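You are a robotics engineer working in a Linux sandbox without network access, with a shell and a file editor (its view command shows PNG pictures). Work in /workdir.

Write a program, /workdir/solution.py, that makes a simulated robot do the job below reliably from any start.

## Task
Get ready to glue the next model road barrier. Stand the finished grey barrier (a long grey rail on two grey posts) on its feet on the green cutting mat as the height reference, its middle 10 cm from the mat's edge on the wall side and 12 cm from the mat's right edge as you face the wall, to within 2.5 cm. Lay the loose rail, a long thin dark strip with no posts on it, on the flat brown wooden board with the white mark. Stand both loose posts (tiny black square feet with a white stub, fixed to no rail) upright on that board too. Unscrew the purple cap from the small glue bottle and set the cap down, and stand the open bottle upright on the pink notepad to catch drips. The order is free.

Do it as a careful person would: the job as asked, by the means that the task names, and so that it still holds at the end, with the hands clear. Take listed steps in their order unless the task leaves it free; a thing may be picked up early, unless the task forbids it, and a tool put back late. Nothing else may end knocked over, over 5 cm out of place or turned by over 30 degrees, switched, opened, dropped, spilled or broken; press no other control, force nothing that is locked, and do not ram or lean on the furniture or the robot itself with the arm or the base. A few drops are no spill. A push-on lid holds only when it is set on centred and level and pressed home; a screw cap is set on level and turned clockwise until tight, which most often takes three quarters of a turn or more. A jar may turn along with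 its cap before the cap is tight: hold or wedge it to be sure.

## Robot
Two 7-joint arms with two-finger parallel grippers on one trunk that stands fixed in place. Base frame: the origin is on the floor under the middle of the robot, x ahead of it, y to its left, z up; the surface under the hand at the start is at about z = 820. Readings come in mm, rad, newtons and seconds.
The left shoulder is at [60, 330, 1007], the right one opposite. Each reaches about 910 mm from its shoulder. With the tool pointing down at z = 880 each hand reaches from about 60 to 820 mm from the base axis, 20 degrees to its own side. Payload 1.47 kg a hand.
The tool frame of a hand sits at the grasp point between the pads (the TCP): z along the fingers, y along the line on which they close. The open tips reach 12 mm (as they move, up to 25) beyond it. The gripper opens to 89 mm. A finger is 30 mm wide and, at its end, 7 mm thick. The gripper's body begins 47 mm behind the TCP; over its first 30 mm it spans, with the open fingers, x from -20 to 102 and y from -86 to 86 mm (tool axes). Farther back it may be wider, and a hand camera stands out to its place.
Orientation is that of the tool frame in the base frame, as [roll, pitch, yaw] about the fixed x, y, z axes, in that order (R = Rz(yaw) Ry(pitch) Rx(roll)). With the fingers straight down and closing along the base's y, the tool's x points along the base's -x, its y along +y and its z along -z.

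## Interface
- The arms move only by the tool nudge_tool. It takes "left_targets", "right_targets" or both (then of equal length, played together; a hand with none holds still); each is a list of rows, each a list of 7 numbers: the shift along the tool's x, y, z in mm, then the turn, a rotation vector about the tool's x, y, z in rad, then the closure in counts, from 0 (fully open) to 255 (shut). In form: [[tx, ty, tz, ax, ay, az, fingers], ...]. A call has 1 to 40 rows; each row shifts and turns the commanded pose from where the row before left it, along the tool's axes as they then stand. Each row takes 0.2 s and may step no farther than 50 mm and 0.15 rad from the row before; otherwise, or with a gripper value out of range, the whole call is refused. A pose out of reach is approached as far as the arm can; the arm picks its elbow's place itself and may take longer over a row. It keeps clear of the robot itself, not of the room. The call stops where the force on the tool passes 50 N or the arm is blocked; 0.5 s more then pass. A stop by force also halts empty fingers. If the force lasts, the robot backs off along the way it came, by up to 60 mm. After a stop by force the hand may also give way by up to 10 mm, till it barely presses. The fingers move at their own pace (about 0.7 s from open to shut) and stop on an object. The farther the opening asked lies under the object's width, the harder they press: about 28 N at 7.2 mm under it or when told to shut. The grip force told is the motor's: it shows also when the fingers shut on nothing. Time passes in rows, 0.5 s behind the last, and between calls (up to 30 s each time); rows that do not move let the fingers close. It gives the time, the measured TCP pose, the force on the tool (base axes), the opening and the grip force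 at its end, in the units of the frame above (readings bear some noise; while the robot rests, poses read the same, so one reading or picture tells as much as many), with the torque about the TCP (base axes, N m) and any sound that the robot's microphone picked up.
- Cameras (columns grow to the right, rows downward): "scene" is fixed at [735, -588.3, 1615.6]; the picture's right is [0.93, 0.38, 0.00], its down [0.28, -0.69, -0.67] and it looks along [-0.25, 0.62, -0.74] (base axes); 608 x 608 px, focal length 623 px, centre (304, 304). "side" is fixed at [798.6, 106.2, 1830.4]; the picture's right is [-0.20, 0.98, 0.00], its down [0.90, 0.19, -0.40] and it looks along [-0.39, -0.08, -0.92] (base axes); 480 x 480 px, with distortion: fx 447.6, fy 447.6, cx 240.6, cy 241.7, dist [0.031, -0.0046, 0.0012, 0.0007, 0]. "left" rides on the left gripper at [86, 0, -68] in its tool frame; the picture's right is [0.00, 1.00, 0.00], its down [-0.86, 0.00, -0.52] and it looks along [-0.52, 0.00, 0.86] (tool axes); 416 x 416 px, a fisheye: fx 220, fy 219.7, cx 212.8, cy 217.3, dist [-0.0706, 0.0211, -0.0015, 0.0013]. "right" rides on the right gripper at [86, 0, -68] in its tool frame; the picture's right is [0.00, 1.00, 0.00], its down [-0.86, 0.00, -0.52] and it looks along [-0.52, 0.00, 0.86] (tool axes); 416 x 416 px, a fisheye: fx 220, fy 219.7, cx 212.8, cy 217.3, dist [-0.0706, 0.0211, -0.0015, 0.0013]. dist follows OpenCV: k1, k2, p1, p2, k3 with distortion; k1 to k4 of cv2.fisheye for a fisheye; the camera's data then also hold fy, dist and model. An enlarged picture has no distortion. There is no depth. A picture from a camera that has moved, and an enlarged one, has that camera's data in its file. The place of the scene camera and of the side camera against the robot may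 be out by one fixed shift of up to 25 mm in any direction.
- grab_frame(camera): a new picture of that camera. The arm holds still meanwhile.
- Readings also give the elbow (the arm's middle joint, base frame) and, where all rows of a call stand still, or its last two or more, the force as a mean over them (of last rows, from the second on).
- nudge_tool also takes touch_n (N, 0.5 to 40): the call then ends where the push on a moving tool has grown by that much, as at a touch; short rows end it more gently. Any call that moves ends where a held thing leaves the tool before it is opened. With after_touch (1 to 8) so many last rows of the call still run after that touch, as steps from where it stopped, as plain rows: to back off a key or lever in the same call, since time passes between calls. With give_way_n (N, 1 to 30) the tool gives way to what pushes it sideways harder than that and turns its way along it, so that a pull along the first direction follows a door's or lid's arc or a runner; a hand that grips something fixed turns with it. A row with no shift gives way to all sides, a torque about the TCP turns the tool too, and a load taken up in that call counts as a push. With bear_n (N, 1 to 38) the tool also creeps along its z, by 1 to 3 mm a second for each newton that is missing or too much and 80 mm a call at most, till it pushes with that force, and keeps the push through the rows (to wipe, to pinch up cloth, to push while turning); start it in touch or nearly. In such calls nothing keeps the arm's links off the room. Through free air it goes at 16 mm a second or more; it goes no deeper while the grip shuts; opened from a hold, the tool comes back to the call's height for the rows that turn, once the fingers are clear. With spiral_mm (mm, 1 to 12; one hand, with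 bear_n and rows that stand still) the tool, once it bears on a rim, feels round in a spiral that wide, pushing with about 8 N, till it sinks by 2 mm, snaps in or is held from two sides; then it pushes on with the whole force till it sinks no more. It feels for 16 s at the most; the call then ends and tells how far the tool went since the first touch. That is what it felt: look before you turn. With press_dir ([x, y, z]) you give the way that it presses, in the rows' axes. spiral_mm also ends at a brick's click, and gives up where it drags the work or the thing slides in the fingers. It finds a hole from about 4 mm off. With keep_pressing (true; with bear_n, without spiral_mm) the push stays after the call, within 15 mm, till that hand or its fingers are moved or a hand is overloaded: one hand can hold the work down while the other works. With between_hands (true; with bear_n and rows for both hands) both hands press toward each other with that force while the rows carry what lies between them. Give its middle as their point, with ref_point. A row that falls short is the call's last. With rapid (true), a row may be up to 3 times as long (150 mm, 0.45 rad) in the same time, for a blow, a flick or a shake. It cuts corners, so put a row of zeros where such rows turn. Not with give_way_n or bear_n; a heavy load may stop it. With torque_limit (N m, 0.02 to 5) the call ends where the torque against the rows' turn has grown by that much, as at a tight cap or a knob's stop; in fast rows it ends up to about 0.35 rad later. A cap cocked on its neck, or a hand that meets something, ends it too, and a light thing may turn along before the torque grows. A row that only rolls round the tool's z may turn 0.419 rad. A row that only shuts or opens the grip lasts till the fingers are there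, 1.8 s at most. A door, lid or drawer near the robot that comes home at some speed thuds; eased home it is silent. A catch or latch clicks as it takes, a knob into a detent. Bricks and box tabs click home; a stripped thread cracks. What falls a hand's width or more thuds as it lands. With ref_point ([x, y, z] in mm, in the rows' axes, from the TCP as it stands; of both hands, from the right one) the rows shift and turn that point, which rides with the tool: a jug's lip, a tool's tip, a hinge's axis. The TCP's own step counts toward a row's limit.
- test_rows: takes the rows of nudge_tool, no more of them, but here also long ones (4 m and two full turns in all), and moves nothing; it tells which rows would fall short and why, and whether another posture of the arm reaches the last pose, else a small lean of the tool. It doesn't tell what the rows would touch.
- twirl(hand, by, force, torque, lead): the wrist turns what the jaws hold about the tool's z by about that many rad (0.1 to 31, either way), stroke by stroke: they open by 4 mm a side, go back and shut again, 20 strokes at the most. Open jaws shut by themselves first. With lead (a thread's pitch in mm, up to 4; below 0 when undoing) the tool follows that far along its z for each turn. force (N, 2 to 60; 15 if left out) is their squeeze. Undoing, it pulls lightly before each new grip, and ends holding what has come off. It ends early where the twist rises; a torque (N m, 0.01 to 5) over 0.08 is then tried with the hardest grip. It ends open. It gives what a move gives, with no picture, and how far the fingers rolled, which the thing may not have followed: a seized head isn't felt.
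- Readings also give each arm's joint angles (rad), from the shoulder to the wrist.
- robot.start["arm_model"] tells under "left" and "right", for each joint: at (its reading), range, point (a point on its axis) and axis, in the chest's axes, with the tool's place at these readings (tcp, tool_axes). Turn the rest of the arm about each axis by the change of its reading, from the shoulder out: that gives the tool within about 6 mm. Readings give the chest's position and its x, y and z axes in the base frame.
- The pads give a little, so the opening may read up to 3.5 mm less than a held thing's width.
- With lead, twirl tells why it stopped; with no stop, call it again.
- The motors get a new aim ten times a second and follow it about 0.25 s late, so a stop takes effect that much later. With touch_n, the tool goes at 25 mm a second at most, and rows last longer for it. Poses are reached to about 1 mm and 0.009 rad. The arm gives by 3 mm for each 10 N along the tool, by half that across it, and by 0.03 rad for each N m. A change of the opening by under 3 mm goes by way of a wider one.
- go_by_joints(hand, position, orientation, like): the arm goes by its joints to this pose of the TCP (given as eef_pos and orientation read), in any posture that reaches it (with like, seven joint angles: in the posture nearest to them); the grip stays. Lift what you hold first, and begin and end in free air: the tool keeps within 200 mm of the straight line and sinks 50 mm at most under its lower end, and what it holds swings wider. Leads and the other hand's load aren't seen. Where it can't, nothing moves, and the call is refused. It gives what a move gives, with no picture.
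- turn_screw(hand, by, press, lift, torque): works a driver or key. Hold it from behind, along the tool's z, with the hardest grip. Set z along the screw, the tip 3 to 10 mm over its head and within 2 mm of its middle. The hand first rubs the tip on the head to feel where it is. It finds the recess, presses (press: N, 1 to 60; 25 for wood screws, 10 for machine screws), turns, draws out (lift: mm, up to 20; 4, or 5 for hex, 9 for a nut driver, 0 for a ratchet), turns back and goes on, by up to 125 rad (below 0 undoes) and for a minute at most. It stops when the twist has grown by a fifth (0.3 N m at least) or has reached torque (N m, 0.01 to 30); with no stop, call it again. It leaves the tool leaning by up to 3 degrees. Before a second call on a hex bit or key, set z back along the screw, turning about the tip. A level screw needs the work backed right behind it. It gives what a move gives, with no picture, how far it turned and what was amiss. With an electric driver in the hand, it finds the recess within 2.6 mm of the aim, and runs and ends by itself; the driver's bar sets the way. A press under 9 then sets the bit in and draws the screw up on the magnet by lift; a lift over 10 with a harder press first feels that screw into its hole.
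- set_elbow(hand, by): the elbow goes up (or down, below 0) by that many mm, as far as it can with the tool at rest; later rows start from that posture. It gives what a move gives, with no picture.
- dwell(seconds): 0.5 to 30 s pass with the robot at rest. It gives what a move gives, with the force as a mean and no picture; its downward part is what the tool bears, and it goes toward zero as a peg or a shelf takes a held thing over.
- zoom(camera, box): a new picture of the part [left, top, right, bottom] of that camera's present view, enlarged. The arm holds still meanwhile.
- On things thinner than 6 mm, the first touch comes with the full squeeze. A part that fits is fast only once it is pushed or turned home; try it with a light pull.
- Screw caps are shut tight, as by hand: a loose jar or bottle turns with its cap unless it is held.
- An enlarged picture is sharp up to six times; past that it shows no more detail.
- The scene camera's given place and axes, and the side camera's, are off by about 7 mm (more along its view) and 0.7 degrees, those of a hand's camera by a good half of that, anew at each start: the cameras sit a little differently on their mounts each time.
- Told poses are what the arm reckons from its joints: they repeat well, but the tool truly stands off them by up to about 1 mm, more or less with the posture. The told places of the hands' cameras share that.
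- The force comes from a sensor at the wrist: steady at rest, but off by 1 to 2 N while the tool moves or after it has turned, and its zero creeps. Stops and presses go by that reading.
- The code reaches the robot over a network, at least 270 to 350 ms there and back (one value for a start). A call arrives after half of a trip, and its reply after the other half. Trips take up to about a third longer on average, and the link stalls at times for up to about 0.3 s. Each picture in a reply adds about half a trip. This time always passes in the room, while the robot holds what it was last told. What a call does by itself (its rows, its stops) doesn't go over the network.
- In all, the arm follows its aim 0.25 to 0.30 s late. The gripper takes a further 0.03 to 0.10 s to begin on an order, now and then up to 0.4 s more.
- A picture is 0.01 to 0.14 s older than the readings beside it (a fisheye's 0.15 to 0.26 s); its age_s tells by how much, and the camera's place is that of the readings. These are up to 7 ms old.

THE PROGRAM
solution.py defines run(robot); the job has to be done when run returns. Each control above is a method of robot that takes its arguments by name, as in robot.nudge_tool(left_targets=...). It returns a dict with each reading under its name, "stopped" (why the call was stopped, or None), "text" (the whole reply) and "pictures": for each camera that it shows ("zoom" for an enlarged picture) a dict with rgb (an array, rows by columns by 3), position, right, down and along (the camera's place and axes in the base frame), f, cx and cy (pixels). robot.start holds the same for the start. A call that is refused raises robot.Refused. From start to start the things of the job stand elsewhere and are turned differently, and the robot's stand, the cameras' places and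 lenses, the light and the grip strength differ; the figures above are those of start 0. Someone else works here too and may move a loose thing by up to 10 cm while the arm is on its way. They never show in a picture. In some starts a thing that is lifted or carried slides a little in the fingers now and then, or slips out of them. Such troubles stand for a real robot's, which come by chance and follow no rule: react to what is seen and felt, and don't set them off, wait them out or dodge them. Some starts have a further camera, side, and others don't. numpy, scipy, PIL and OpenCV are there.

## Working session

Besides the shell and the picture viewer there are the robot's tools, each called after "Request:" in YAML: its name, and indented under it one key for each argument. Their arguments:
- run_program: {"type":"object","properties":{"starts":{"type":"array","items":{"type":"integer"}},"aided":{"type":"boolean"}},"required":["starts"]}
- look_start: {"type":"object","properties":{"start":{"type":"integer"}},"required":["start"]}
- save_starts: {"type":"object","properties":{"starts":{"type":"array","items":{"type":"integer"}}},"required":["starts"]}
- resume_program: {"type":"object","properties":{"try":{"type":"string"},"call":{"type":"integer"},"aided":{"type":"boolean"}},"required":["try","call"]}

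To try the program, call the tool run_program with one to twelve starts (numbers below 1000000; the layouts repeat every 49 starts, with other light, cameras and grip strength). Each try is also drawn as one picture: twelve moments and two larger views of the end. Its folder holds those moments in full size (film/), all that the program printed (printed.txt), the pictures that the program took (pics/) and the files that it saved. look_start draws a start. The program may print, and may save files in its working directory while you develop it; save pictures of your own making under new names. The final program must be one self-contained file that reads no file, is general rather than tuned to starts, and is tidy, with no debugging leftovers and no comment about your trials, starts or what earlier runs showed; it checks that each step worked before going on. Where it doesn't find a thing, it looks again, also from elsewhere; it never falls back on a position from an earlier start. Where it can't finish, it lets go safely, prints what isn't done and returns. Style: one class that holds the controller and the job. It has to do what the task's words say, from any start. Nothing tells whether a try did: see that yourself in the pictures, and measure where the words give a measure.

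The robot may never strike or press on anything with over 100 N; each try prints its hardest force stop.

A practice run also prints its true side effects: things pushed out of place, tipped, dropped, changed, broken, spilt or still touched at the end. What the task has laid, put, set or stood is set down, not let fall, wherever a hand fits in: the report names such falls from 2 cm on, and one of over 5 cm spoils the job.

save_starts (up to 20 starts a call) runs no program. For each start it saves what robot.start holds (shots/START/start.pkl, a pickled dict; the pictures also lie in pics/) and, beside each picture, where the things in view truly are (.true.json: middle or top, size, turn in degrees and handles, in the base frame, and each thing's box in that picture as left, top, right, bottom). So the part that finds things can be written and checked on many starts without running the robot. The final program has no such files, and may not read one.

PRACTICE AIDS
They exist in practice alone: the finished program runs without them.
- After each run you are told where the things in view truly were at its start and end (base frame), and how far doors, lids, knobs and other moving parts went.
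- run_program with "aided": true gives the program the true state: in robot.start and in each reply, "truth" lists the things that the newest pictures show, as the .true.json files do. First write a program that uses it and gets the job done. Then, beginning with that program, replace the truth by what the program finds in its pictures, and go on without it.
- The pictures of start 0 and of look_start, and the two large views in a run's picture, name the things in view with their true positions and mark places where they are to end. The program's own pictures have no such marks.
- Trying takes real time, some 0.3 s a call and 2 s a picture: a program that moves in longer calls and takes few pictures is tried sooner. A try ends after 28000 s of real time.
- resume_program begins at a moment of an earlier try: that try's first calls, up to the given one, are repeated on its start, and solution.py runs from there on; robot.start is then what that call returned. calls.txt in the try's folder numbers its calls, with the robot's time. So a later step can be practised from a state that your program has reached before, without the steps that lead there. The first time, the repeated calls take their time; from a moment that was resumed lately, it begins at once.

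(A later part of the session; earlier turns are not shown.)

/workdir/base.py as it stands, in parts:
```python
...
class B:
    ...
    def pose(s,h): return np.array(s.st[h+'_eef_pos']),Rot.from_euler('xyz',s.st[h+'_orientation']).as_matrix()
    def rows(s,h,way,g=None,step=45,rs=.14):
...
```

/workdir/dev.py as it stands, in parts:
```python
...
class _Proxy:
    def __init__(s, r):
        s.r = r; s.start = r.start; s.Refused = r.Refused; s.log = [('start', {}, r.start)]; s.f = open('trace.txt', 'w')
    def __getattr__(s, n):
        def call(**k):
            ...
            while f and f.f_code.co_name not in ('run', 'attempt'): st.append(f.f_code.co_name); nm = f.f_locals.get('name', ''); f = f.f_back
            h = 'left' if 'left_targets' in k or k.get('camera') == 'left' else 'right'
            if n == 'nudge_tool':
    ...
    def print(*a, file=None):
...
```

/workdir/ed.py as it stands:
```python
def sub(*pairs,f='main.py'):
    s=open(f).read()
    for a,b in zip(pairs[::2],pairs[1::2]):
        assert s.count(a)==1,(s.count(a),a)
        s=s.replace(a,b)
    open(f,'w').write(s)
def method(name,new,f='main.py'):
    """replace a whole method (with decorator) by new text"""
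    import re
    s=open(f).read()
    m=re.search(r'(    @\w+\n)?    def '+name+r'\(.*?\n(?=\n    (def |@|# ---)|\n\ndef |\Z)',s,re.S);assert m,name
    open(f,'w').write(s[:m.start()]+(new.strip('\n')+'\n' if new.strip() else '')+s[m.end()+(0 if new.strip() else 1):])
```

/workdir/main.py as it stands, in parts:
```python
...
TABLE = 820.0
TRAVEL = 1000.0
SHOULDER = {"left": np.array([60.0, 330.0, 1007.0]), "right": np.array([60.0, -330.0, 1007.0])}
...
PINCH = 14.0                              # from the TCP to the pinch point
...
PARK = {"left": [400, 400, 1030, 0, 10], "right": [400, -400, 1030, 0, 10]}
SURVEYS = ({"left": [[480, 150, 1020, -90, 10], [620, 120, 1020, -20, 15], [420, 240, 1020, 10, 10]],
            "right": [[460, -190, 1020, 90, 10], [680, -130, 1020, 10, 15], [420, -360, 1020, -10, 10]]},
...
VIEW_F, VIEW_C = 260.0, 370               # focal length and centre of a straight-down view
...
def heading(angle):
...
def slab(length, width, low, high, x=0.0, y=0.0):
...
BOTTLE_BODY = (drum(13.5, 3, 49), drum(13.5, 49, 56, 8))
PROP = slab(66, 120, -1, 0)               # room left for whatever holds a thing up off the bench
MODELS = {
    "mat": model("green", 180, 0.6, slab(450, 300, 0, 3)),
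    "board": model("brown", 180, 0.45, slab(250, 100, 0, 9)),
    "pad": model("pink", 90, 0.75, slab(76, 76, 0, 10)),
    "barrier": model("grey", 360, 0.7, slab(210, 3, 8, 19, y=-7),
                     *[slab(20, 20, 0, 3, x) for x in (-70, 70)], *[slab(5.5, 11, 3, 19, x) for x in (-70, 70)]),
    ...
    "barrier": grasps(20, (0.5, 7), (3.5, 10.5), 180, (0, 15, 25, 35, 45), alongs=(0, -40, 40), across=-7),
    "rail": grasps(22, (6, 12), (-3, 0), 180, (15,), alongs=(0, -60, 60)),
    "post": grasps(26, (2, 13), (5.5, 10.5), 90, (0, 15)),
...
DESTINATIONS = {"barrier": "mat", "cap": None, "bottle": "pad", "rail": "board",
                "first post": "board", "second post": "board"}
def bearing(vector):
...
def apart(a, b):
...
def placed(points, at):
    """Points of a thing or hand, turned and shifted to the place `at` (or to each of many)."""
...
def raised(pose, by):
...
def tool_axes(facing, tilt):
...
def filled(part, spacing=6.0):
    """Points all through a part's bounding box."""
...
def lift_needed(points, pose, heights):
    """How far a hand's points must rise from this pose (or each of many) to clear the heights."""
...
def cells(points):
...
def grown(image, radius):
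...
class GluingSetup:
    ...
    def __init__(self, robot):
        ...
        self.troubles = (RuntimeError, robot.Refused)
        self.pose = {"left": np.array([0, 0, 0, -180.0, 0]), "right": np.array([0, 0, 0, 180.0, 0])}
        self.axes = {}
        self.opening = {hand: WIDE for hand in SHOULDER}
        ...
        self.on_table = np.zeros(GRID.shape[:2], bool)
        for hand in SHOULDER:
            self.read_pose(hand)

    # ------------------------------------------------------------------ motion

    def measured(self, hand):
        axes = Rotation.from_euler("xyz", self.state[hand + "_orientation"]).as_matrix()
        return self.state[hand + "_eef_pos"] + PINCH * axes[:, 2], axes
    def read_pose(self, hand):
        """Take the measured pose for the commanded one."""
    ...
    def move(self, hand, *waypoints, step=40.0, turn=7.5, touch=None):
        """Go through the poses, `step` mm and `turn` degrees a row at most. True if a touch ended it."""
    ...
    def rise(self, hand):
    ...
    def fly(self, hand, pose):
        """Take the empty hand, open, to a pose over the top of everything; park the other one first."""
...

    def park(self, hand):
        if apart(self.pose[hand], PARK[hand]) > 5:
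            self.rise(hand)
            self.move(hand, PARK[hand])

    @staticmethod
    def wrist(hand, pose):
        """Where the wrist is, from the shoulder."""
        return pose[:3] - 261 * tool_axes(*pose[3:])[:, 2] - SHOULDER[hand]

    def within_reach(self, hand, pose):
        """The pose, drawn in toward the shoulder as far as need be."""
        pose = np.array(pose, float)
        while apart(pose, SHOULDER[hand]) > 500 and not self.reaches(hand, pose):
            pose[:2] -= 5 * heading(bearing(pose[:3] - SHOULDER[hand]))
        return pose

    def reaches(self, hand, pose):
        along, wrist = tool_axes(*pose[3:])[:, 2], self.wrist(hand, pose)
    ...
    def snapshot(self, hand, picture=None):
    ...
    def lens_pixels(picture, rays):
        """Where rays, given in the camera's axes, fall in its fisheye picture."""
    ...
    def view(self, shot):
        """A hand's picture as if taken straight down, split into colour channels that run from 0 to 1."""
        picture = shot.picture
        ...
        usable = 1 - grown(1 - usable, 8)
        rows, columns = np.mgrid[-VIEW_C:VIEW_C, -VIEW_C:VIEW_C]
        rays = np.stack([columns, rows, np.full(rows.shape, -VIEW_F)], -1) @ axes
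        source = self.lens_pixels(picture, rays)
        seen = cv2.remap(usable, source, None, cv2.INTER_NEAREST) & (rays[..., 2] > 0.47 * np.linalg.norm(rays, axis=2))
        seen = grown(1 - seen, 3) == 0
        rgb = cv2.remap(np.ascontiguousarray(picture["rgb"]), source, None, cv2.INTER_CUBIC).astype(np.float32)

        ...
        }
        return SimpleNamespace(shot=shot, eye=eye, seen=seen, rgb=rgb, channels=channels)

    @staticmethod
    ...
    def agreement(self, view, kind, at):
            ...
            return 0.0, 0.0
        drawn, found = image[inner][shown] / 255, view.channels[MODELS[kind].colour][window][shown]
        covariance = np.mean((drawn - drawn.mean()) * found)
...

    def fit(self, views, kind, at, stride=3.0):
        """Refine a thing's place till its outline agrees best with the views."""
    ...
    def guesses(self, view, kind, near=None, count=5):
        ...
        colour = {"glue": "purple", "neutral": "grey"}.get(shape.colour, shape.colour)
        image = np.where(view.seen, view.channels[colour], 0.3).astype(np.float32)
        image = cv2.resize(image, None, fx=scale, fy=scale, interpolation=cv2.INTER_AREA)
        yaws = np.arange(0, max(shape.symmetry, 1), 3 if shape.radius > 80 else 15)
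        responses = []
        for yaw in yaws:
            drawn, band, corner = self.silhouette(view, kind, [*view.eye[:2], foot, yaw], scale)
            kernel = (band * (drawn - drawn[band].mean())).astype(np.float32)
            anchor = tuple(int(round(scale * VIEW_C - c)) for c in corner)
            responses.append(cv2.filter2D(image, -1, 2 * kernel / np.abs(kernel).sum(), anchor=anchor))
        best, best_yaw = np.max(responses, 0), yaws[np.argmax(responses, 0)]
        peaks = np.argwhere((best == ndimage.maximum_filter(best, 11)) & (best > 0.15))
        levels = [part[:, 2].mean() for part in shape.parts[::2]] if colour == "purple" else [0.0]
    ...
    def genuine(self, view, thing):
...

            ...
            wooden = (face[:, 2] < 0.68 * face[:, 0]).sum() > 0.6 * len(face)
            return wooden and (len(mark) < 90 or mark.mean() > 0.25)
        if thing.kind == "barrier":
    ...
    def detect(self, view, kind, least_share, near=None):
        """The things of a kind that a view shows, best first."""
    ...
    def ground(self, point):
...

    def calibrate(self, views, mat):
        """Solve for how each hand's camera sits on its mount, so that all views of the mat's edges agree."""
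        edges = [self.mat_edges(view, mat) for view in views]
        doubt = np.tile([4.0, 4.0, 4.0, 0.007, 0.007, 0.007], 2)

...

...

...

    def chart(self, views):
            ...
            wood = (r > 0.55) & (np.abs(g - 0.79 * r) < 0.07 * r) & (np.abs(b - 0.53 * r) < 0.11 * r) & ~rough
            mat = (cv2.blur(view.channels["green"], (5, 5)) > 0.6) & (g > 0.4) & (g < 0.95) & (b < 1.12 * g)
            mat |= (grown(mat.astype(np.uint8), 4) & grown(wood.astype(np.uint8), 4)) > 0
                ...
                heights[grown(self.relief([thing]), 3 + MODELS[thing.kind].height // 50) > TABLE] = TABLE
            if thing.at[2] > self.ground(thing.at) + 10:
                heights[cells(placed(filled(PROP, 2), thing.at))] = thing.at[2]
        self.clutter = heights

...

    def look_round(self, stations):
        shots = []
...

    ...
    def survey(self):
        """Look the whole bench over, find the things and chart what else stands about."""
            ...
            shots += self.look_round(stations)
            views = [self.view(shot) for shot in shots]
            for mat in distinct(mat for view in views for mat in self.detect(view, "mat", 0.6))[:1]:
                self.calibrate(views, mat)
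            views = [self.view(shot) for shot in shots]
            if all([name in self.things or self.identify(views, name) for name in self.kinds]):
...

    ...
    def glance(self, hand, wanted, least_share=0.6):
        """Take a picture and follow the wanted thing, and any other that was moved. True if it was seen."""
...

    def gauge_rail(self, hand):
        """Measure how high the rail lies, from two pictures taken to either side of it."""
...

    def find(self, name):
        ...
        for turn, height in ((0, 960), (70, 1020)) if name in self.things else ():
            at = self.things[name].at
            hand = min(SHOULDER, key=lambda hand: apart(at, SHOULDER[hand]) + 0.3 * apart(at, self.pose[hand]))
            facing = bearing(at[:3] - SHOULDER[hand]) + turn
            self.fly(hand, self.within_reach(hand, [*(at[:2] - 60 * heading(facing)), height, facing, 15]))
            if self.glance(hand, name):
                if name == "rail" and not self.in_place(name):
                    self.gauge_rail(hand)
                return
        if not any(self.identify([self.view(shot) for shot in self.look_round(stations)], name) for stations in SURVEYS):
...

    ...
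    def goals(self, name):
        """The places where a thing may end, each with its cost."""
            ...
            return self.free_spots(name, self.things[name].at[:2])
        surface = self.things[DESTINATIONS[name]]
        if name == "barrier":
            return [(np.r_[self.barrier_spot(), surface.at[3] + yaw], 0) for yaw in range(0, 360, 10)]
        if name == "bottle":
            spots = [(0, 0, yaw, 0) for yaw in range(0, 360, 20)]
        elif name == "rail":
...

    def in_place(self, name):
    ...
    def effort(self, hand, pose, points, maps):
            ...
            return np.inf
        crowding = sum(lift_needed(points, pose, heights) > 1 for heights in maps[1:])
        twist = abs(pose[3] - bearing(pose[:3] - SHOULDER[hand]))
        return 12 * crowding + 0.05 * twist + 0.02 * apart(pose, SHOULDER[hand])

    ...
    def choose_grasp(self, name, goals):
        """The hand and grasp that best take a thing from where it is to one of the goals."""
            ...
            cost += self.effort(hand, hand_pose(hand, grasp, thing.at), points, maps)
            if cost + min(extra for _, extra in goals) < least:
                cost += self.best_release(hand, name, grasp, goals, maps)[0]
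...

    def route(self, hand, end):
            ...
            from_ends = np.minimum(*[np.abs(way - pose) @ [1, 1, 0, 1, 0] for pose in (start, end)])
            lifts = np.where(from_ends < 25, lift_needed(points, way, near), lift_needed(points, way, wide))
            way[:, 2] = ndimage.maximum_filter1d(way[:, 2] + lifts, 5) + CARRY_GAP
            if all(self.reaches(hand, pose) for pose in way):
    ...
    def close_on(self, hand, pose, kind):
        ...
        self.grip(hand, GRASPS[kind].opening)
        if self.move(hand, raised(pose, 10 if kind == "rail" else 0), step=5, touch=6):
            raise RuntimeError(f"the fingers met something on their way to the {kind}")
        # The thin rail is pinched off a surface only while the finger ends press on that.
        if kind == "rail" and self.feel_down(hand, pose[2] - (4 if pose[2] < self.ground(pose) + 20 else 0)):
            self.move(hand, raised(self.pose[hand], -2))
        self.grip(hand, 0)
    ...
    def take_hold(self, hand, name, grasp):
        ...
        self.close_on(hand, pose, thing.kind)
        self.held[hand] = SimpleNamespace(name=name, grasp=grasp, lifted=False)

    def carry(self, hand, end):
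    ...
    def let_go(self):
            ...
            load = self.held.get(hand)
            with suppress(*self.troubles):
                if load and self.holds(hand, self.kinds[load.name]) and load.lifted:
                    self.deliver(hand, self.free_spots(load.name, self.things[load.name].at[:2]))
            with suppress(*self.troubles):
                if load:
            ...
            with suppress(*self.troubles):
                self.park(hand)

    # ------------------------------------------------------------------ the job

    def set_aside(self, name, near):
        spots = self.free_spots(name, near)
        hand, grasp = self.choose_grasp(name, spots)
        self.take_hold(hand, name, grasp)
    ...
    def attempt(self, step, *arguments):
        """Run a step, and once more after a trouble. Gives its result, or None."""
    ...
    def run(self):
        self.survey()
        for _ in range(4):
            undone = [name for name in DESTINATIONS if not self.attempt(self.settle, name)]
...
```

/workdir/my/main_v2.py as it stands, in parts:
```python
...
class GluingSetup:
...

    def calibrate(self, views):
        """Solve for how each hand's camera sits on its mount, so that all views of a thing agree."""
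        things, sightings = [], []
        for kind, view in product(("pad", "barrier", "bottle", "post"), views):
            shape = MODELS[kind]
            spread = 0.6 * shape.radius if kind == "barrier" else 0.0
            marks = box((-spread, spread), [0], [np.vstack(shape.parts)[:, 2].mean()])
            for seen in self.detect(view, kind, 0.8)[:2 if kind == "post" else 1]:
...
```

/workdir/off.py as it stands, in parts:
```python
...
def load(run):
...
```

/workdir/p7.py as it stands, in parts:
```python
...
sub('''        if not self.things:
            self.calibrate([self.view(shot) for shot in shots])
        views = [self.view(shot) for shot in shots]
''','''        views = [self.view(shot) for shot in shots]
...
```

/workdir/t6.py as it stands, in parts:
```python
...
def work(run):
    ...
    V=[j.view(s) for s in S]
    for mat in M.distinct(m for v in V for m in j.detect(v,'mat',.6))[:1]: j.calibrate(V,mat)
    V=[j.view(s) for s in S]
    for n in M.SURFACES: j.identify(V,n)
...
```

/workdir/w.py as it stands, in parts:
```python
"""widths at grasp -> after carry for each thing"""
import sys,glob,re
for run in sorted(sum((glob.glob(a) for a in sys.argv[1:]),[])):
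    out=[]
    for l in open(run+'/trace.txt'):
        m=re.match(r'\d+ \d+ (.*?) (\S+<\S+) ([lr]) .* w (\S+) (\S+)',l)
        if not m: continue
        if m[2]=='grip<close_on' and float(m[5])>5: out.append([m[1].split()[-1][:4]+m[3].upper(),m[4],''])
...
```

```bash
cd /workdir && cp main.py my/main_v3.py && python3 - <<'E'
from ed import *
sub(
# memory
'''        rows, columns = np.mgrid[-VIEW_C:VIEW_C, -VIEW_C:VIEW_C]
        rays = np.stack([columns, rows, np.full(rows.shape, -VIEW_F)], -1) @ axes
        source = self.lens_pixels(picture, rays)
        seen = cv2.remap(usable, source, None, cv2.INTER_NEAREST) & (rays[..., 2] > 0.47 * np.linalg.norm(rays, axis=2))
        seen = grown(1 - seen, 3) == 0
''','''        rows, columns = np.mgrid[-VIEW_C:VIEW_C, -VIEW_C:VIEW_C].astype(np.float32)
        rays = np.stack([columns, rows, np.full_like(rows, -VIEW_F)], -1) @ axes.astype(np.float32)
        source = np.vstack([self.lens_pixels(picture, strip) for strip in np.array_split(rays, 10)])
        within_lens = rays[..., 2] > 0.47 * np.linalg.norm(rays, axis=2)
        seen = grown(1 - (cv2.remap(usable, source, None, cv2.INTER_NEAREST) & within_lens), 3) == 0
''',
'''split into colour channels that run from 0 to 1''','''with a one-byte channel for each colour sought''',
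'''        return SimpleNamespace(shot=shot, eye=eye, seen=seen, rgb=rgb, channels=channels)
''','''        channels = {colour: (255 * image).astype(np.uint8) for colour, image in channels.items()}
        return SimpleNamespace(shot=shot, eye=eye, seen=seen, rgb=rgb, channels=channels)
''',
'view.channels[MODELS[kind].colour][window][shown]','view.channels[MODELS[kind].colour][window][shown] / 255',
'view.channels[colour], 0.3)','view.channels[colour] / 255, 0.3)',
'mark.mean() > 0.25','mark.mean() > 64',
'(cv2.blur(view.channels["green"], (5, 5)) > 0.6)','(cv2.blur(view.channels["green"], (5, 5)) > 153)',
'''        yaws = np.arange(0, max(shape.symmetry, 1), 3 if shape.radius > 80 else 15)
        responses = []
        for yaw in yaws:
''','''        best, best_yaw = np.zeros_like(image), np.zeros_like(image)
        for yaw in range(0, max(shape.symmetry, 1), 3 if shape.radius > 80 else 15):
''',
'''            responses.append(cv2.filter2D(image, -1, 2 * kernel / np.abs(kernel).sum(), anchor=anchor))
        best, best_yaw = np.max(responses, 0), yaws[np.argmax(responses, 0)]
''','''            response = cv2.filter2D(image, -1, 2 * kernel / np.abs(kernel).sum(), anchor=anchor)
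            best_yaw[response > best] = yaw
            best = np.maximum(best, response)
''',
'''            views = [self.view(shot) for shot in shots]
            for mat in distinct(mat for view in views for mat in self.detect(view, "mat", 0.6))[:1]:
                self.calibrate(views, mat)
''','''            self.calibrate([self.view(shot) for shot in shots])
''',
'''    def calibrate(self, views, mat):
        """Solve for how each hand's camera sits on its mount, so that all views of the mat's edges agree."""
''','''    def calibrate(self, views):
        """Solve for how each hand's camera sits on its mount, so that all views of the mat's edges agree."""
        mats = distinct(mat for view in views for mat in self.detect(view, "mat", 0.6))
        if not mats:
            return
        mat = mats[0]
''',
# start posture
'''        self.pose = {"left": np.array([0, 0, 0, -180.0, 0]), "right": np.array([0, 0, 0, 180.0, 0])}
''','''        self.pose = {}
''',
'''        for hand in SHOULDER:
            self.read_pose(hand)

    # ---''','''        for hand in SHOULDER:
            # A facing counts whole turns, so begin from the way in which the wrist is wound.
            arm = robot.start["arm_model"][hand]
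            self.pose[hand] = np.array([0, 0, 0, np.degrees(arm["at"][6]) * np.sign(arm["axis"][6][2]), 0])
            self.read_pose(hand)

    # ---''',
'''SURVEYS = (''','''PARK_JOINTS = np.array([0.2, -0.65, -0.3, 2.4, -0.2, 1.2, 0.0])
SURVEYS = (''',
# prop
'''            if thing.at[2] > self.ground(thing.at) + 10:
                heights[cells(placed(filled(PROP, 2), thing.at))] = thing.at[2]
''','',
'''PROP = slab(66, 120, -1, 0)               # room left for whatever holds a thing up off the bench
''','',
'''                if name == "rail" and not self.in_place(name):
                    self.gauge_rail(hand)
''','',
'''        surface = self.things[DESTINATIONS[name]]
        hand, grasp = self.choose_grasp(name, self.goals(name))
''','''        surface = self.things[DESTINATIONS[name]]
        if name == "rail":
            self.gauge_rail()
        hand, grasp = self.choose_grasp(name, self.goals(name))
''',
'(-3, 0), 180, (15,), alongs=(0, -60, 60)','(-4, 0), 180, (15,), alongs=(0, -65, 65)',
'''            lifts = np.where(from_ends < 25, lift_needed(points, way, near), lift_needed(points, way, wide))
''','''            lifts = np.where(from_ends < 25, lift_needed(points, way, near).clip(0), lift_needed(points, way, wide))
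''',
'''            at = self.things[name].at
            hand = min(SHOULDER, key=lambda hand: apart(at, SHOULDER[hand]) + 0.3 * apart(at, self.pose[hand]))
            facing = bearing(at[:3] - SHOULDER[hand]) + turn
            self.fly(hand, self.within_reach(hand, [*(at[:2] - 60 * heading(facing)), height, facing, 15]))
            if self.glance(hand, name):
''','''            hand = self.nearer_hand(self.things[name].at)
            self.hover(hand, self.things[name].at[:2], height, turn)
            if self.glance(hand, name):
''',
'''    def look_round(self, stations):''','''    def nearer_hand(self, at):
        return min(SHOULDER, key=lambda hand: apart(at, SHOULDER[hand]) + 0.3 * apart(at, self.pose[hand]))

    def hover(self, hand, spot, height, turn=0):
        """Bring a hand's camera over a spot."""
        facing = bearing(spot - SHOULDER[hand][:2]) + turn
        self.fly(hand, self.within_reach(hand, [*(spot - 60 * heading(facing)), height, facing, 15]))

    def look_round(self, stations):''',
'''        self.survey()
        for _ in range(4):''','''        self.attempt(self.survey)
        for _ in range(4):''',
)
method('gauge_rail','''
    def gauge_rail(self):
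        """Measure how high the rail lies, from two pictures taken to either side of it."""
        rail, views = self.things["rail"], []
        hand = self.nearer_hand(rail.at)
        for side in (-50, 50):
            self.hover(hand, rail.at[:2] + side * heading(rail.at[3] + 90), 960)
            views.append(self.view(self.snapshot(hand)))
        now = distinct(self.fit(views, "rail", [*rail.at[:2], TABLE + z, rail.at[3]]) for z in (0, 10, 20, 30))[0]
        if now.score < 0.85 * MODELS["rail"].least_score:
            raise RuntimeError("the rail is not where it was")
        rail.at = now.at
        if rail.at[2] < self.ground(rail.at) + 6:
            rail.at[2] = self.ground(rail.at)
        else:
            # It is held up in the middle, and its ends hang free.
            self.clutter[cells(placed(filled(slab(220, 70, 0, 1), 2), rail.at))] = max(rail.at[2] - 15, TABLE)
            self.clutter[cells(placed(filled(slab(66, 120, 0, 1), 2), rail.at))] = rail.at[2]
''')
method('park','''
    def park(self, hand):
        """Take a hand to its own side of the bench, and unwind its arm there if need be."""
        if apart(self.pose[hand], PARK[hand]) > 5:
            self.rise(hand)
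            try:
                self.move(hand, PARK[hand])
            except RuntimeError:
                if self.state["stopped"]:
                    raise
        if np.abs(self.state[hand + "_joint angles"] - PARK_JOINTS).max() > 1.6:
            axes = tool_axes(*PARK[hand][3:])
            self.state = self.robot.go_by_joints(
                hand=hand, position=(PARK[hand][:3] - PINCH * axes[:, 2]).tolist(),
                orientation=Rotation.from_matrix(axes).as_euler("xyz").tolist(), like=PARK_JOINTS.tolist())
            self.pose[hand] = np.array(PARK[hand], float)
            self.read_pose(hand)
''')
sub("s.f = open('trace.txt', 'w')","s.f = open('trace.txt', 'w', buffering=1); s.j = SimpleNamespace(clutter=0, on_table=0)","k.get('camera') == 'left'","'left' in (k.get('camera'), k.get('hand'))",f='dev.py')
sub("    for mat in M.distinct(m for v in V for m in j.detect(v,'mat',.6))[:1]: j.calibrate(V,mat)\n","    j.calibrate(V)\n",f='t6.py')
E
python3 - <<'E'
import pickle,resource
from off import *
j,shots,L=load('runs/013_start13');r=lambda:resource.getrusage(0).ru_maxrss//1024;print(r())
v=j.view(shots[2]);print(r());t=time.time()
j.state=L[0][2];sets=[shots[2:8],[]];j.look_round=lambda s:sets.pop(0);j.survey();print(r(),time.time()-t,j.pose)
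print(load('runs/013_start12')[0].pose)
E
python3 t3.py runs/013_start9 'runs/013*1[1369]'
```

```text
118
194
291 26.992475271224976 {'left': array([ 368.8,  130.8, 1168.6, -180.1,    0. ]), 'right': array([ 320.4, -225.2, 1131. ,  180.1,   -0. ])}
{'left': array([ 388.5,   50.7, 1047. , -180. ,    0. ]), 'right': array([ 397.1, -376.7, 1099.5, -180. ,    0. ])}
013_start11 | mat 0.89/1 0.64/106 | boar 0.78/1 | pad 0.88/1 | barr 0.84/0 | bott 0.84/0 | rail 0.84/1 | post 0.85/0 0.84/1 z 846.1 8 1.3 23 s
013_start13 | mat 0.90/2 0.66/106 | boar 0.80/1 0.61/29 | pad 0.88/1 | barr 0.85/0 | bott 0.82/0 | rail 0.82/1 | post 0.83/1 0.83/1 z 848.5 8 1.8 25 s
013_start16 | mat 0.91/1 | boar 0.81/2 0.60/28 | pad 0.85/1 | barr 0.85/0 | bott 0.86/0 | rail 0.82/2 | post 0.84/1 0.84/1 z 848.5 8 2.3 24 s
013_start19 | mat 0.90/2 0.65/108 | boar 0.78/1 0.63/33 | pad 0.87/3 | barr 0.84/1 | bott 0.86/2 | rail 0.85/1 0.68/734 | post 0.85/2 0.83/1 z 847.5 8 3.2 22 s
013_start9 | mat 0.89/2 0.69/108 | boar 0.81/1 0.63/35 | pad 0.87/1 | barr 0.74/1 | bott 0.82/2 | rail 0.76/1 | post 0.85/1 0.84/1 z 843.2 8 1.7 23 s
```

```bash
cd /workdir && python3 - <<'E'
from ed import *
sub('''        if np.abs(self.state[hand + "_joint angles"] - PARK_JOINTS).max() > 1.6:
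''','''        wound = np.abs(self.state[hand + "_joint angles"] - PARK_JOINTS).max() > 1.6
        if wound or apart(self.pose[hand], PARK[hand]) > 5:
''','min(extra for _, extra in goals) < least','min((extra for _, extra in goals), default=np.inf) < least')
E
cat main.py dev.py > solution.py; rm -rf runs/00[2-46-9]* runs/010* runs/013_start1[024578] runs/013_start8
```

```text
(no output)
```

Request:
run_program:
  starts: [8,10,12,14,15,17,18]
  aided: true

```text
start 8: the program ran to its end; ended at 387 s after 171 calls; force stops 0; side effects: none; picture: runs/014_start8/film.png
truly, at the start (base frame, mm): grey model barrier middle [486.0, -206.0, 829.0], turned -90.0 degrees; cutting mat middle [765.0, 0.0, 821.0], turned -90.0 degrees; barrier rail middle [430.0, 280.0, 852.0], turned -90.0 degrees; diorama base board middle [531.0, 78.0, 824.0], turned -104.0 degrees; super glue bottle middle [530.0, -160.0, 862.0], turned -90.0 degrees; sticky notes middle [466.0, -451.0, 825.0], turned -56.0 degrees; barrier post middle [354.0, 59.0, 829.0], turned 94.0 degrees; barrier post middle [384.0, -11.0, 829.0], turned 172.0 degrees; super glue cap middle [530.0, -160.0, 892.0], turned -90.0 degrees; sanding block middle [430.0, 280.0, 835.0], turned 0.0 degrees
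truly, at the end (base frame, mm): grey model barrier middle [816.0, -107.0, 832.0], turned -130.0 degrees; cutting mat middle [765.0, 0.0, 821.0], turned -90.0 degrees; barrier rail middle [506.0, 86.0, 831.0], turned -104.0 degrees; diorama base board middle [531.0, 78.0, 824.0], turned -104.0 degrees; super glue bottle middle [468.0, -451.0, 872.0], turned -87.0 degrees; sticky notes middle [466.0, -451.0, 825.0], turned -56.0 degrees; barrier post middle [571.0, 150.0, 838.0], turned 76.0 degrees; barrier post middle [533.0, -4.0, 838.0], turned 168.0 degrees; sanding block middle [430.0, 280.0, 835.0], turned 0.0 degrees; rusty model barrier middle [650.0, 460.0, 829.0], turned -90.0 degrees; primer spray button middle [680.0, -585.0, 972.0], slid to -0.0 (shut 0.0, open 3.0); pigment dish middle [650.0, -290.0, 826.0], turned -90.0 degrees; scouring sponge middle [680.0, -480.0, 836.0]; primer can middle [680.0, -585.0, 891.0], turned -90.0 degrees; super glue cap middle [467.0, -94.0, 836.0], turned -109.0 degrees; black pigment brush middle [730.0, -395.0, 825.0], turned 0.0 degrees
truly, parts that move: primer spray button slides from 0 (shut) to 3 (open) mm: -0 at the start, -0 to -0 on the way, -0 at the end; height gauge head slides from 0 (shut) to 95 (open) mm: 60 at the start, 60 to 60 on the way, 60 at the end
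Trouble: it found no way there; nothing moved
Everything is in its place.

start 10: the program ran to its end; ended at 397 s after 172 calls; force stops 0; side effects: none; picture: runs/014_start10/film.png
truly, at the start (base frame, mm): grey model barrier middle [378.0, -275.0, 829.0], turned -90.0 degrees; cutting mat middle [765.0, 0.0, 821.0], turned -90.0 degrees; barrier rail middle [430.0, 280.0, 852.0], turned -90.0 degrees; diorama base board middle [521.0, 101.0, 824.0], turned -93.0 degrees; super glue bottle middle [530.0, -160.0, 862.0], turned -90.0 degrees; sticky notes middle [565.0, -498.0, 825.0], turned -84.0 degrees; barrier post middle [365.0, 22.0, 829.0], turned 25.0 degrees; barrier post middle [378.0, -68.0, 829.0], turned 37.0 degrees; super glue cap middle [530.0, -160.0, 892.0], turned -90.0 degrees; pigment dish middle [650.0, -290.0, 826.0], turned -90.0 degrees; sanding block middle [430.0, 280.0, 835.0], turned 0.0 degrees
truly, at the end (base frame, mm): grey model barrier middle [815.0, -109.0, 832.0], turned -151.0 degrees; cutting mat middle [765.0, 0.0, 821.0], turned -90.0 degrees; barrier rail middle [494.0, 102.0, 831.0], turned -93.0 degrees; diorama base board middle [521.0, 101.0, 824.0], turned -93.0 degrees; super glue bottle middle [565.0, -500.0, 872.0], turned -104.0 degrees; sticky notes middle [565.0, -498.0, 825.0], turned -84.0 degrees; barrier post middle [547.0, 179.0, 838.0], turned 27.0 degrees; barrier post middle [539.0, 18.0, 838.0], turned 27.0 degrees; sanding block middle [430.0, 280.0, 835.0], turned 0.0 degrees; rusty model barrier middle [650.0, 460.0, 829.0], turned -90.0 degrees; primer spray button middle [680.0, -585.0, 972.0], slid to -0.0 (shut 0.0, open 3.0); pigment dish middle [650.0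, -290.0, 826.0], turned -90.0 degrees; scouring sponge middle [680.0, -480.0, 836.0]; primer can middle [680.0, -585.0, 891.0], turned -90.0 degrees; super glue cap middle [531.0, -79.0, 836.0], turned -110.0 degrees; black pigment brush middle [730.0, -395.0, 825.0], turned 0.0 degrees
truly, parts that move: primer spray button slides from 0 (shut) to 3 (open) mm: -0 at the start, -0 to -0 on the way, -0 at the end; height gauge head slides from 0 (shut) to 95 (open) mm: 60 at the start, 60 to 60 on the way, 60 at the end
Everything is in its place.

start 12: the program ran to its end; ended at 388 s after 173 calls; force stops 0; side effects: none; picture: runs/014_start12/film.png
truly, at the start (base frame, mm): grey model barrier middle [396.0, -287.0, 829.0], turned -90.0 degrees; cutting mat middle [715.0, -50.0, 821.0], turned -90.0 degrees; barrier rail middle [380.0, 230.0, 852.0], turned -90.0 degrees; diorama base board middle [490.0, 0.0, 824.0], turned -90.0 degrees; super glue bottle middle [480.0, -210.0, 862.0], turned -90.0 degrees; sticky notes middle [401.0, -455.0, 825.0], turned 16.0 degrees; barrier post middle [314.0, 43.0, 829.0], turned -98.0 degrees; barrier post middle [411.0, -105.0, 829.0], turned -72.0 degrees; super glue cap middle [480.0, -210.0, 892.0], turned -90.0 degrees; sanding block middle [380.0, 230.0, 835.0], turned 0.0 degrees; pigment dish middle [600.0, -340.0, 826.0], turned -90.0 degrees; primer spray button middle [630.0, -635.0, 972.0], slid to -0.0 (shut 0.0, open 3.0); glued barrier rail middle [690.0, 9.0, 836.0], turned -106.0 degrees; glued barrier post middle [680.0, -58.0, 832.0], turned -100.0 degrees; scouring sponge middle [630.0, -530.0, 836.0]; glued barrier post middle [716.0, 76.0, 832.0], turned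 -106.0 degrees
truly, at the end (base frame, mm): grey model barrier middle [766.0, -156.0, 832.0], turned -100.0 degrees; cutting mat middle [715.0, -50.0, 821.0], turned -90.0 degrees; barrier rail middle [463.0, 0.0, 831.0], turned -90.0 degrees; diorama base board middle [490.0, 0.0, 824.0], turned -90.0 degrees; super glue bottle middle [403.0, -454.0, 872.0], turned -86.0 degrees; sticky notes middle [401.0, -455.0, 825.0], turned 16.0 degrees; barrier post middle [512.0, 82.0, 838.0], turned -120.0 degrees; barrier post middle [513.0, -78.0, 838.0], turned -60.0 degrees; sanding block middle [380.0, 230.0, 835.0], turned 0.0 degrees; rusty model barrier middle [600.0, 410.0, 829.0], turned -90.0 degrees; pigment dish middle [600.0, -340.0, 826.0], turned -90.0 degrees; super glue cap middle [403.0, -174.0, 836.0], turned -90.0 degrees; scouring sponge middle [630.0, -530.0, 836.0]; primer can middle [630.0, -635.0, 891.0], turned -90.0 degrees; red paint brush middle [680.0, -410.0, 825.0], turned 0.0 degrees; black pigment brush middle [680.0, -445.0, 825.0], turned 0.0 degrees
truly, parts that move: primer spray button slides from 0 (shut) to 3 (open) mm: -0 at the start, -0 to -0 on the way, -0 at the end; height gauge head slides from 0 (shut) to 95 (open) mm: 60 at the start, 60 to 60 on the way, 60 at the end
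Everything is in its place.

start 14: the program ran to its end; ended at 370 s after 168 calls; force stops 0; side effects: none; picture: runs/014_start14/film.png
truly, at the start (base frame, mm): grey model barrier middle [469.0, -167.0, 829.0], turned -90.0 degrees; cutting mat middle [815.0, 0.0, 821.0], turned -90.0 degrees; barrier rail middle [480.0, 280.0, 852.0], turned -90.0 degrees; diorama base board middle [553.0, 10.0, 824.0], turned -89.0 degrees; super glue bottle middle [580.0, -160.0, 862.0], turned -90.0 degrees; sticky notes middle [488.0, -397.0, 825.0], turned -78.0 degrees; barrier post middle [411.0, 95.0, 829.0], turned 58.0 degrees; barrier post middle [411.0, -77.0, 829.0], turned 55.0 degrees; super glue cap middle [580.0, -160.0, 892.0], turned -90.0 degrees; sanding block middle [480.0, 280.0, 835.0], turned 0.0 degrees; pigment dish middle [700.0, -290.0, 826.0], turned -90.0 degrees
truly, at the end (base frame, mm): grey model barrier middle [867.0, -107.0, 832.0], turned -150.0 degrees; cutting mat middle [815.0, 0.0, 821.0], turned -90.0 degrees; barrier rail middle [525.0, 8.0, 831.0], turned -89.0 degrees; diorama base board middle [553.0, 10.0, 824.0], turned -89.0 degrees; super glue bottle middle [491.0, -396.0, 872.0], turned -97.0 degrees; sticky notes middle [488.0, -397.0, 825.0], turned -78.0 degrees; barrier post middle [574.0, 91.0, 838.0], turned 61.0 degrees; barrier post middle [575.0, -69.0, 838.0], turned 31.0 degrees; sanding block middle [480.0, 280.0, 835.0], turned 0.0 degrees; super glue cap middle [448.0, -141.0, 836.0], turned -109.0 degrees; rusty model barrier middle [700.0, 460.0, 829.0], turned -90.0 degrees; pigment dish middle [700.0, -290.0, 826.0], turned -90.0 degrees; scouring sponge middle [730.0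, -480.0, 836.0]; primer can middle [730.0, -585.0, 891.0], turned -90.0 degrees
truly, parts that move: primer spray button slides from 0 (shut) to 3 (open) mm: -0 at the start, -0 to -0 on the way, -0 at the end; height gauge head slides from 0 (shut) to 95 (open) mm: 60 at the start, 60 to 60 on the way, 60 at the end
Everything is in its place.

start 15: the program ran to its end; ended at 386 s after 169 calls; force stops 0; side effects: none; picture: runs/014_start15/film.png
truly, at the start (base frame, mm): grey model barrier middle [517.0, -75.0, 829.0], turned -90.0 degrees; cutting mat middle [815.0, 50.0, 821.0], turned -90.0 degrees; barrier rail middle [480.0, 330.0, 852.0], turned -90.0 degrees; diorama base board middle [590.0, 100.0, 824.0], turned -90.0 degrees; super glue bottle middle [580.0, -110.0, 862.0], turned -90.0 degrees; sticky notes middle [545.0, -250.0, 825.0], turned -110.0 degrees; barrier post middle [461.0, 111.0, 829.0], turned 114.0 degrees; barrier post middle [432.0, -39.0, 829.0], turned 159.0 degrees; super glue cap middle [580.0, -110.0, 892.0], turned -90.0 degrees; sanding block middle [480.0, 330.0, 835.0], turned 0.0 degrees
truly, at the end (base frame, mm): grey model barrier middle [864.0, -55.0, 832.0], turned -10.0 degrees; cutting mat middle [815.0, 50.0, 821.0], turned -90.0 degrees; barrier rail middle [563.0, 99.0, 831.0], turned -90.0 degrees; diorama base board middle [590.0, 100.0, 824.0], turned -90.0 degrees; super glue bottle middle [547.0, -250.0, 872.0], turned -98.0 degrees; sticky notes middle [545.0, -250.0, 825.0], turned -110.0 degrees; barrier post middle [611.0, 179.0, 838.0], turned 118.0 degrees; barrier post middle [611.0, 20.0, 838.0], turned 150.0 degrees; sanding block middle [480.0, 330.0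, 835.0], turned 0.0 degrees; rusty model barrier middle [700.0, 510.0, 829.0], turned -90.0 degrees; primer can middle [730.0, -535.0, 891.0], turned -90.0 degrees; scouring sponge middle [730.0, -430.0, 836.0]; pigment dish middle [700.0, -240.0, 826.0], turned -90.0 degrees; super glue cap middle [496.0, -62.0, 836.0], turned -173.0 degrees
truly, parts that move: primer spray button slides from 0 (shut) to 3 (open) mm: -0 at the start, -0 to -0 on the way, -0 at the end
Everything is in its place.

start 17: the program ran to its end; ended at 439 s after 191 calls; force stops 0; side effects: none; picture: runs/014_start17/film.png
truly, at the start (base frame, mm): grey model barrier middle [371.0, -123.0, 829.0], turned -90.0 degrees; cutting mat middle [765.0, 50.0, 821.0], turned -90.0 degrees; barrier rail middle [430.0, 330.0, 852.0], turned -90.0 degrees; diorama base board middle [540.0, 100.0, 824.0], turned -90.0 degrees; super glue bottle middle [530.0, -110.0, 862.0], turned -90.0 degrees; sticky notes middle [552.0, -213.0, 825.0], turned 98.0 degrees; barrier post middle [385.0, 129.0, 829.0], turned -110.0 degrees; barrier post middle [462.0, 1.0, 829.0], turned -146.0 degrees; super glue cap middle [530.0, -110.0, 892.0], turned -90.0 degrees; sanding block middle [430.0, 330.0, 835.0], turned 0.0 degrees; pigment dish middle [650.0, -240.0, 826.0], turned -90.0 degrees
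truly, at the end (base frame, mm): grey model barrier middle [818.0, -57.0, 832.0], turned -30.0 degrees; cutting mat middle [765.0, 50.0, 821.0], turned -90.0 degrees; barrier rail middle [514.0, 98.0, 831.0], turned -90.0 degrees; diorama base board middle [540.0, 100.0, 824.0], turned -90.0 degrees; super glue bottle middle [553.0, -212.0, 872.0], turned -102.0 degrees; sticky notes middle [552.0, -213.0, 825.0], turned 98.0 degrees; barrier post middle [562.0, 178.0, 838.0], turned -120.0 degrees; barrier post middle [562.0, 18.0, 838.0], turned 150.0 degrees; sanding block middle [430.0, 330.0, 835.0], turned 0.0 degrees; rusty model barrier middle [650.0, 510.0, 829.0], turned -90.0 degrees; primer can middle [680.0, -535.0, 891.0], turned -90.0 degrees; scouring sponge middle [680.0, -430.0, 836.0]; pigment dish middle [650.0, -240.0, 826.0], turned -90.0 degrees; super glue cap middle [451.0, -79.0, 836.0], turned -162.0 degrees; black pigment brush middle [730.0, -345.0, 825.0], turned 0.0 degrees; pencil middle [740.0, 315.0, 824.0], turned 2.0 degrees
truly, parts that move: primer spray button slides from 0 (shut) to 3 (open) mm: -0 at the start, -0 to -0 on the way, -0 at the end; height gauge head slides from 0 (shut) to 95 (open) mm: 60 at the start, 60 to 60 on the way, 60 at the end
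Trouble: stopped in row 24 (right hand): the held thing left the tool; the commanded pose is now the measured one
Trouble: the fingers met something on their way to the barrier
Everything is in its place.

start 18: the program ran to its end; ended at 372 s after 166 calls; force stops 0; side effects: none; picture: runs/014_start18/film.png
truly, at the start (base frame, mm): grey model barrier middle [501.0, -140.0, 829.0], turned -90.0 degrees; cutting mat middle [815.0, 0.0, 821.0], turned -90.0 degrees; barrier rail middle [480.0, 280.0, 852.0], turned -90.0 degrees; diorama base board middle [588.0, 104.0, 824.0], turned 85.0 degrees; super glue bottle middle [580.0, -160.0, 862.0], turned -90.0 degrees; sticky notes middle [587.0, -329.0, 825.0], turned -132.0 degrees; barrier post middle [478.0, 97.0, 829.0], turned -2.0 degrees; barrier post middle [402.0, 15.0, 829.0], turned 164.0 degrees; sanding block middle [480.0, 280.0, 835.0], turned 0.0 degrees; super glue cap middle [580.0, -160.0, 892.0], turned -90.0 degrees
truly, at the end (base frame, mm): grey model barrier middle [864.0, -106.0, 832.0], turned -150.0 degrees; cutting mat middle [815.0, 0.0, 821.0], turned -90.0 degrees; barrier rail middle [560.0, 106.0, 831.0], turned -94.0 degrees; diorama base board middle [588.0, 104.0, 824.0], turned 85.0 degrees; super glue bottle middle [589.0, -328.0, 872.0], turned -81.0 degrees; sticky notes middle [587.0, -329.0, 825.0], turned -132.0 degrees; barrier post middle [605.0, 24.0, 838.0], turned -1.0 degrees; barrier post middle [615.0, 184.0, 838.0], turned 176.0 degrees; sanding block middle [480.0, 280.0, 835.0], turned 0.0 degrees; rusty model barrier middle [700.0, 460.0, 829.0], turned -90.0 degrees; pigment dish middle [700.0, -290.0, 826.0],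 turned -90.0 degrees; scouring sponge middle [730.0, -480.0, 836.0]; primer can middle [730.0, -585.0, 891.0], turned -90.0 degrees; super glue cap middle [562.0, -79.0, 836.0], turned -108.0 degrees
truly, parts that move: primer spray button slides from 0 (shut) to 3 (open) mm: -0 at the start, -0 to -0 on the way, -0 at the end
Everything is in its place.
```

```bash
cd /workdir; python3 w.py 'runs/014*'; grep -c go_by runs/014*/trace.txt | tr '\n' ' '; grep -B2 -A3 '## Tr' runs/014_start8/trace.txt | cut -c1-130; sed -n 19,52p runs/014_start17/trace.txt | cut -c1-140; python3 - <<'E'
import pickle,numpy as np
L=pickle.load(open('runs/014_start17/log.pkl','rb'))
for i,(n,k,o) in enumerate(L[:60]):
    for t in o.get('truth',[]):
        if t['name']=='grey model barrier' and n=='grab_frame' and i>17: print(i,t['centre'],t['yaw'],t.get('foot_top_z'))
L=pickle.load(open('runs/014_start8/log.pkl','rb'))
for i,(n,k,o) in enumerate(L):
    if n=='go_by_joints': print(i,L[i-1][2].get('right_joint angles'),o['right_joint angles'],o['time_s']-L[i-1][2].get('time_s',0))
E
```

```text
014_start10 barrR3.2 capR26.8 capL20.4 bottR26.8 railL10.4 postR11.2 postL5.6
014_start12 barrR3.2 capR26.8 capL20.0>20.4 bottR26.8 railL10.4 postR6.0 postL5.6
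014_start14 barrR3.1 capR26.5 capL20.1 bottR26.9 railL10.5 postR11.2 postL5.4
014_start15 barrR3.2 capR26.3 capL20.5 bottR26.6 railL10.4 postL11.5 postL11.2
014_start17 barrR3.2>0.0 capR26.4 capL20.3>20.0 bottR26.9 railL10.4 postL6.1 postL11.2 barrL3.2
014_start18 barrR3.1 capR26.4 capL19.9 bottR26.8 railL10.3 postL11.2 postL11.5
014_start8 barrR3.1 capR26.9 capL20.3 bottR26.9>26.5 railL10.5 postL5.9 postL11.7
runs/014_start10/trace.txt:1 runs/014_start12/trace.txt:1 runs/014_start14/trace.txt:1 runs/014_start15/trace.txt:1 runs/014_start17/trace.txt:1 runs/014_start18/trace.txt:1 runs/014_start8/trace.txt:2 70 191 cap rise<park l 4  [464.7, -92.1, 1000.1, -44.9, 28.0] F [-0.5, -0.3, 0.4] w 34.3 0.1  
71 195 cap park<open_bottle l 13  [399.0, 400.7, 1030.9, -0.2, 10.3] F [-0.7, -0.3, -0.5] w 34.3 0.0  
## Trouble: it found no way there; nothing moved
72  go_by_joints left let_go
73 201  feel_down<set_down r 6 T [529.8, -158.5, 849.9, 85.0, 67.8] F [0.2, 0.0, 0.4] w 26.9 28.1 stopped in row 3 (right hand): t
74 202  feel_down<set_down r 6 T [529.8, -158.6, 849.9, 84.9, 67.8] F [-0.1, -0.2, 0.5] w 26.9 27.7 stopped in row 2 (right hand):
19 70 barrier park<fly l 12  [400.4, 400.3, 1030.3, 0.2, 10.1] F [-0.7, 2.3, -0.4] w 88.8 0.0  
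20 74 barrier fly<hover r 9  [321.7, -156.5, 960.1, 33.8, 14.7] F [-0.7, 0.7, 4.4] w 88.8 0.0  
21 barrier grab_frame right glance<find
22 78 barrier fly<take_hold r 10  [365.3, -123.7, 884.5, 90.1, 25.0] F [-0.5, -0.3, 3.5] w 88.8 0.2  
23 barrier set_elbow right fly<take_hold
24 barrier grab_frame right glance<take_hold
25 82 barrier close_on<take_hold r 1  [363.6, -123.2, 885.0, 90.0, 25.0] F [-0.6, 0.0, 3.5] w 88.8 0.0  
26 83 barrier grip<close_on r 2  [363.4, -123.3, 884.9, 90.0, 25.0] F [-0.7, 0.1, 3.5] w 19.5 0.1  
27 86 barrier close_on<take_hold r 10 T [363.9, -123.2, 840.0, 90.0, 25.0] F [0.2, -0.1, 0.0] w 19.5 0.1  
28 88 barrier grip<close_on r 2  [363.6, -123.2, 839.7, 90.0, 25.0] F [0.2, 0.1, 0.1] w 3.2 24.8  
29 90 barrier carry<deliver r 2  [363.4, -123.0, 851.0, 90.0, 25.0] F [-0.2, -0.3, -0.6] w 3.2 25.1  
30 95 barrier carry<deliver r 33  [653.2, -7.7, 876.8, 30.2, 24.9] F [-0.3, 1.0, 1.1] w 0.0 23.6 stopped in row 24 (right hand): the held th
## Trouble: stopped in row 24 (right hand): the held thing left the tool; the commanded pose is now the measured one
31 97  set_down<let_go r 3  [651.7, -8.1, 911.8, 30.4, 24.8] F [-0.6, 0.6, 1.1] w 0.0 22.8  
32 98  rise<park r 3  [652.5, -7.9, 999.7, 30.4, 24.7] F [-0.7, 0.8, 0.8] w 0.0 23.1  
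33 102  park<let_go r 12  [398.9, -400.6, 1030.7, 0.2, 10.0] F [0.1, 1.2, 1.1] w 0.0 22.8  
34 105 barrier fly<hover l 14  [708.3, 71.9, 959.1, -21.7, 15.0] F [-0.3, 2.5, 0.2] w 88.8 0.0  
35 barrier grab_frame left glance<find
36 108 barrier fly<hover l 5  [603.1, 15.0, 959.1, -30.0, 14.9] F [-0.3, 1.9, 0.0] w 88.8 0.0  
37 barrier grab_frame left glance<find
38 111 barrier rise<park l 2  [604.2, 16.0, 999.7, -30.0, 14.8] F [-0.4, 2.0, 0.1] w 88.8 0.0  
39 114 barrier park<fly l 11  [399.3, 399.7, 1030.0, 0.1, 10.4] F [-1.1, 2.5, -0.1] w 88.8 0.1  
40 118 barrier fly<take_hold r 15  [589.1, 6.4, 893.8, 38.8, 25.1] F [-0.6, 0.8, 1.4] w 88.8 0.2  
41 barrier grab_frame right glance<take_hold
42 120 barrier close_on<take_hold r 1  [588.6, 7.9, 893.9, 38.2, 25.1] F [-0.6, 1.0, 1.2] w 88.8 0.1  
43 123 barrier grip<close_on r 2  [588.5, 8.0, 893.9, 38.2, 25.1] F [-0.8, 0.9, 1.0] w 20.3 0.1  
44 126 barrier close_on<take_hold r 11 T [589.0, 7.7, 845.3, 38.3, 25.0] F [-0.1, -0.1, 0.0] w 20.3 0.1 stopped in row 11 (right hand): touc
## Trouble: the fingers met something on their way to the barrier
45 128  rise<park r 5  [588.2, 7.6, 999.4, 38.2, 25.0] F [0.1, -0.3, 0.0] w 20.3 0.1  
46 132  park<let_go r 12  [398.9, -398.6, 1030.9, -0.1, 9.9] F [0.3, 0.4, 0.0] w 20.3 0.1  
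47 136 cap fly<hover r 10  [474.7, -134.7, 960.0, 25.0, 14.7] F [0.5, 0.5, 0.0] w 88.8 0.1  
48 cap grab_frame right glance<find
49 142 cap fly<take_hold r 16  [527.6, -108.4, 894.5, 100.1, 68.2] F [0.4, -2.2, -1.0] w 88.8 0.1  
50 cap set_elbow right fly<take_hold
21 [371.0, -123.0, 829.0] -90.0 [820.0, 839.0]
24 [371.0, -123.0, 829.0] -90.0 [820.0, 839.0]
35 [592.0, 1.0, 831.0] -142.0 [820.0, 842.0]
37 [592.0, 1.0, 831.0] -142.0 [820.0, 842.0]
41 [592.0, 1.0, 831.0] -142.0 [820.0, 842.0]
48 [592.0, 1.0, 831.0] -142.0 [820.0, 842.0]
51 [592.0, 1.0, 831.0] -142.0 [820.0, 842.0]
72 [2.428, -0.494, -2.475, 2.196, 1.152, 1.011, -2.471] [2.428, -0.494, -2.475, 2.196, 1.152, 1.011, -2.471] 5.0
79 [1.866, 0.901, -2.433, 2.374, 0.67, 1.414, -0.82] [0.161, -0.639, -0.3, 2.407, -0.173, 1.178, -0.049] 5.300000000000011
```

```bash
cd /workdir && python3 - <<'E'
from ed import *
sub('''        crowding = sum(lift_needed(points, pose, heights) > 1 for heights in maps[1:])
''','''        crowding = sum(cost for cost, heights in zip((60, 12, 12), maps[1:]) if lift_needed(points, pose, heights) > 1)
''','12 * crowding + 0.05 * twist','crowding + 0.05 * twist',
'''        if self.move(hand, raised(pose, 10 if kind == "rail" else 0), step=5, touch=6):
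            raise RuntimeError(f"the fingers met something on their way to the {kind}")
''','''        if self.move(hand, raised(pose, 10 if kind == "rail" else 0), step=5, touch=6):
            if self.pose[hand][2] > pose[2] + 7:
                raise RuntimeError(f"the fingers met something on their way to the {kind}")
            self.move(hand, raised(self.pose[hand], 1))
''',
'''        self.held[hand] = SimpleNamespace(name=name, grasp=grasp, lifted=False)
''','''        self.held[hand] = SimpleNamespace(name=name, grasp=raised(grasp, self.pose[hand][2] - pose[2]), lifted=False)
''')
method('park','''
    def park(self, hand):
        """Take a hand to its own side of the bench."""
        if apart(self.pose[hand], PARK[hand]) > 5:
            self.rise(hand)
            self.move(hand, PARK[hand])
            if np.abs(self.state[hand + "_joint angles"] - PARK_JOINTS).max() > 1.6 and not self.held:
                self.unwind(hand)

    def unwind(self, hand):
        """Park a hand that is in free air by way of its joints, in the posture that leaves them the most play."""
        axes = tool_axes(*PARK[hand][3:])
        with suppress(self.robot.Refused):
            self.state = self.robot.go_by_joints(
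                hand=hand, position=(PARK[hand][:3] - PINCH * axes[:, 2]).tolist(),
                orientation=Rotation.from_matrix(axes).as_euler("xyz").tolist(), like=PARK_JOINTS.tolist())
            self.pose[hand] = np.array(PARK[hand], float)
            self.read_pose(hand)
''')
sub('''            with suppress(*self.troubles):
                self.park(hand)

    # ---''','''            try:
                self.park(hand)
            except self.troubles:
                if self.pose[hand][2] > TRAVEL - 10:
                    self.unwind(hand)

    # ---''')
E
cat main.py dev.py > solution.py
```

```text
(no output)
```

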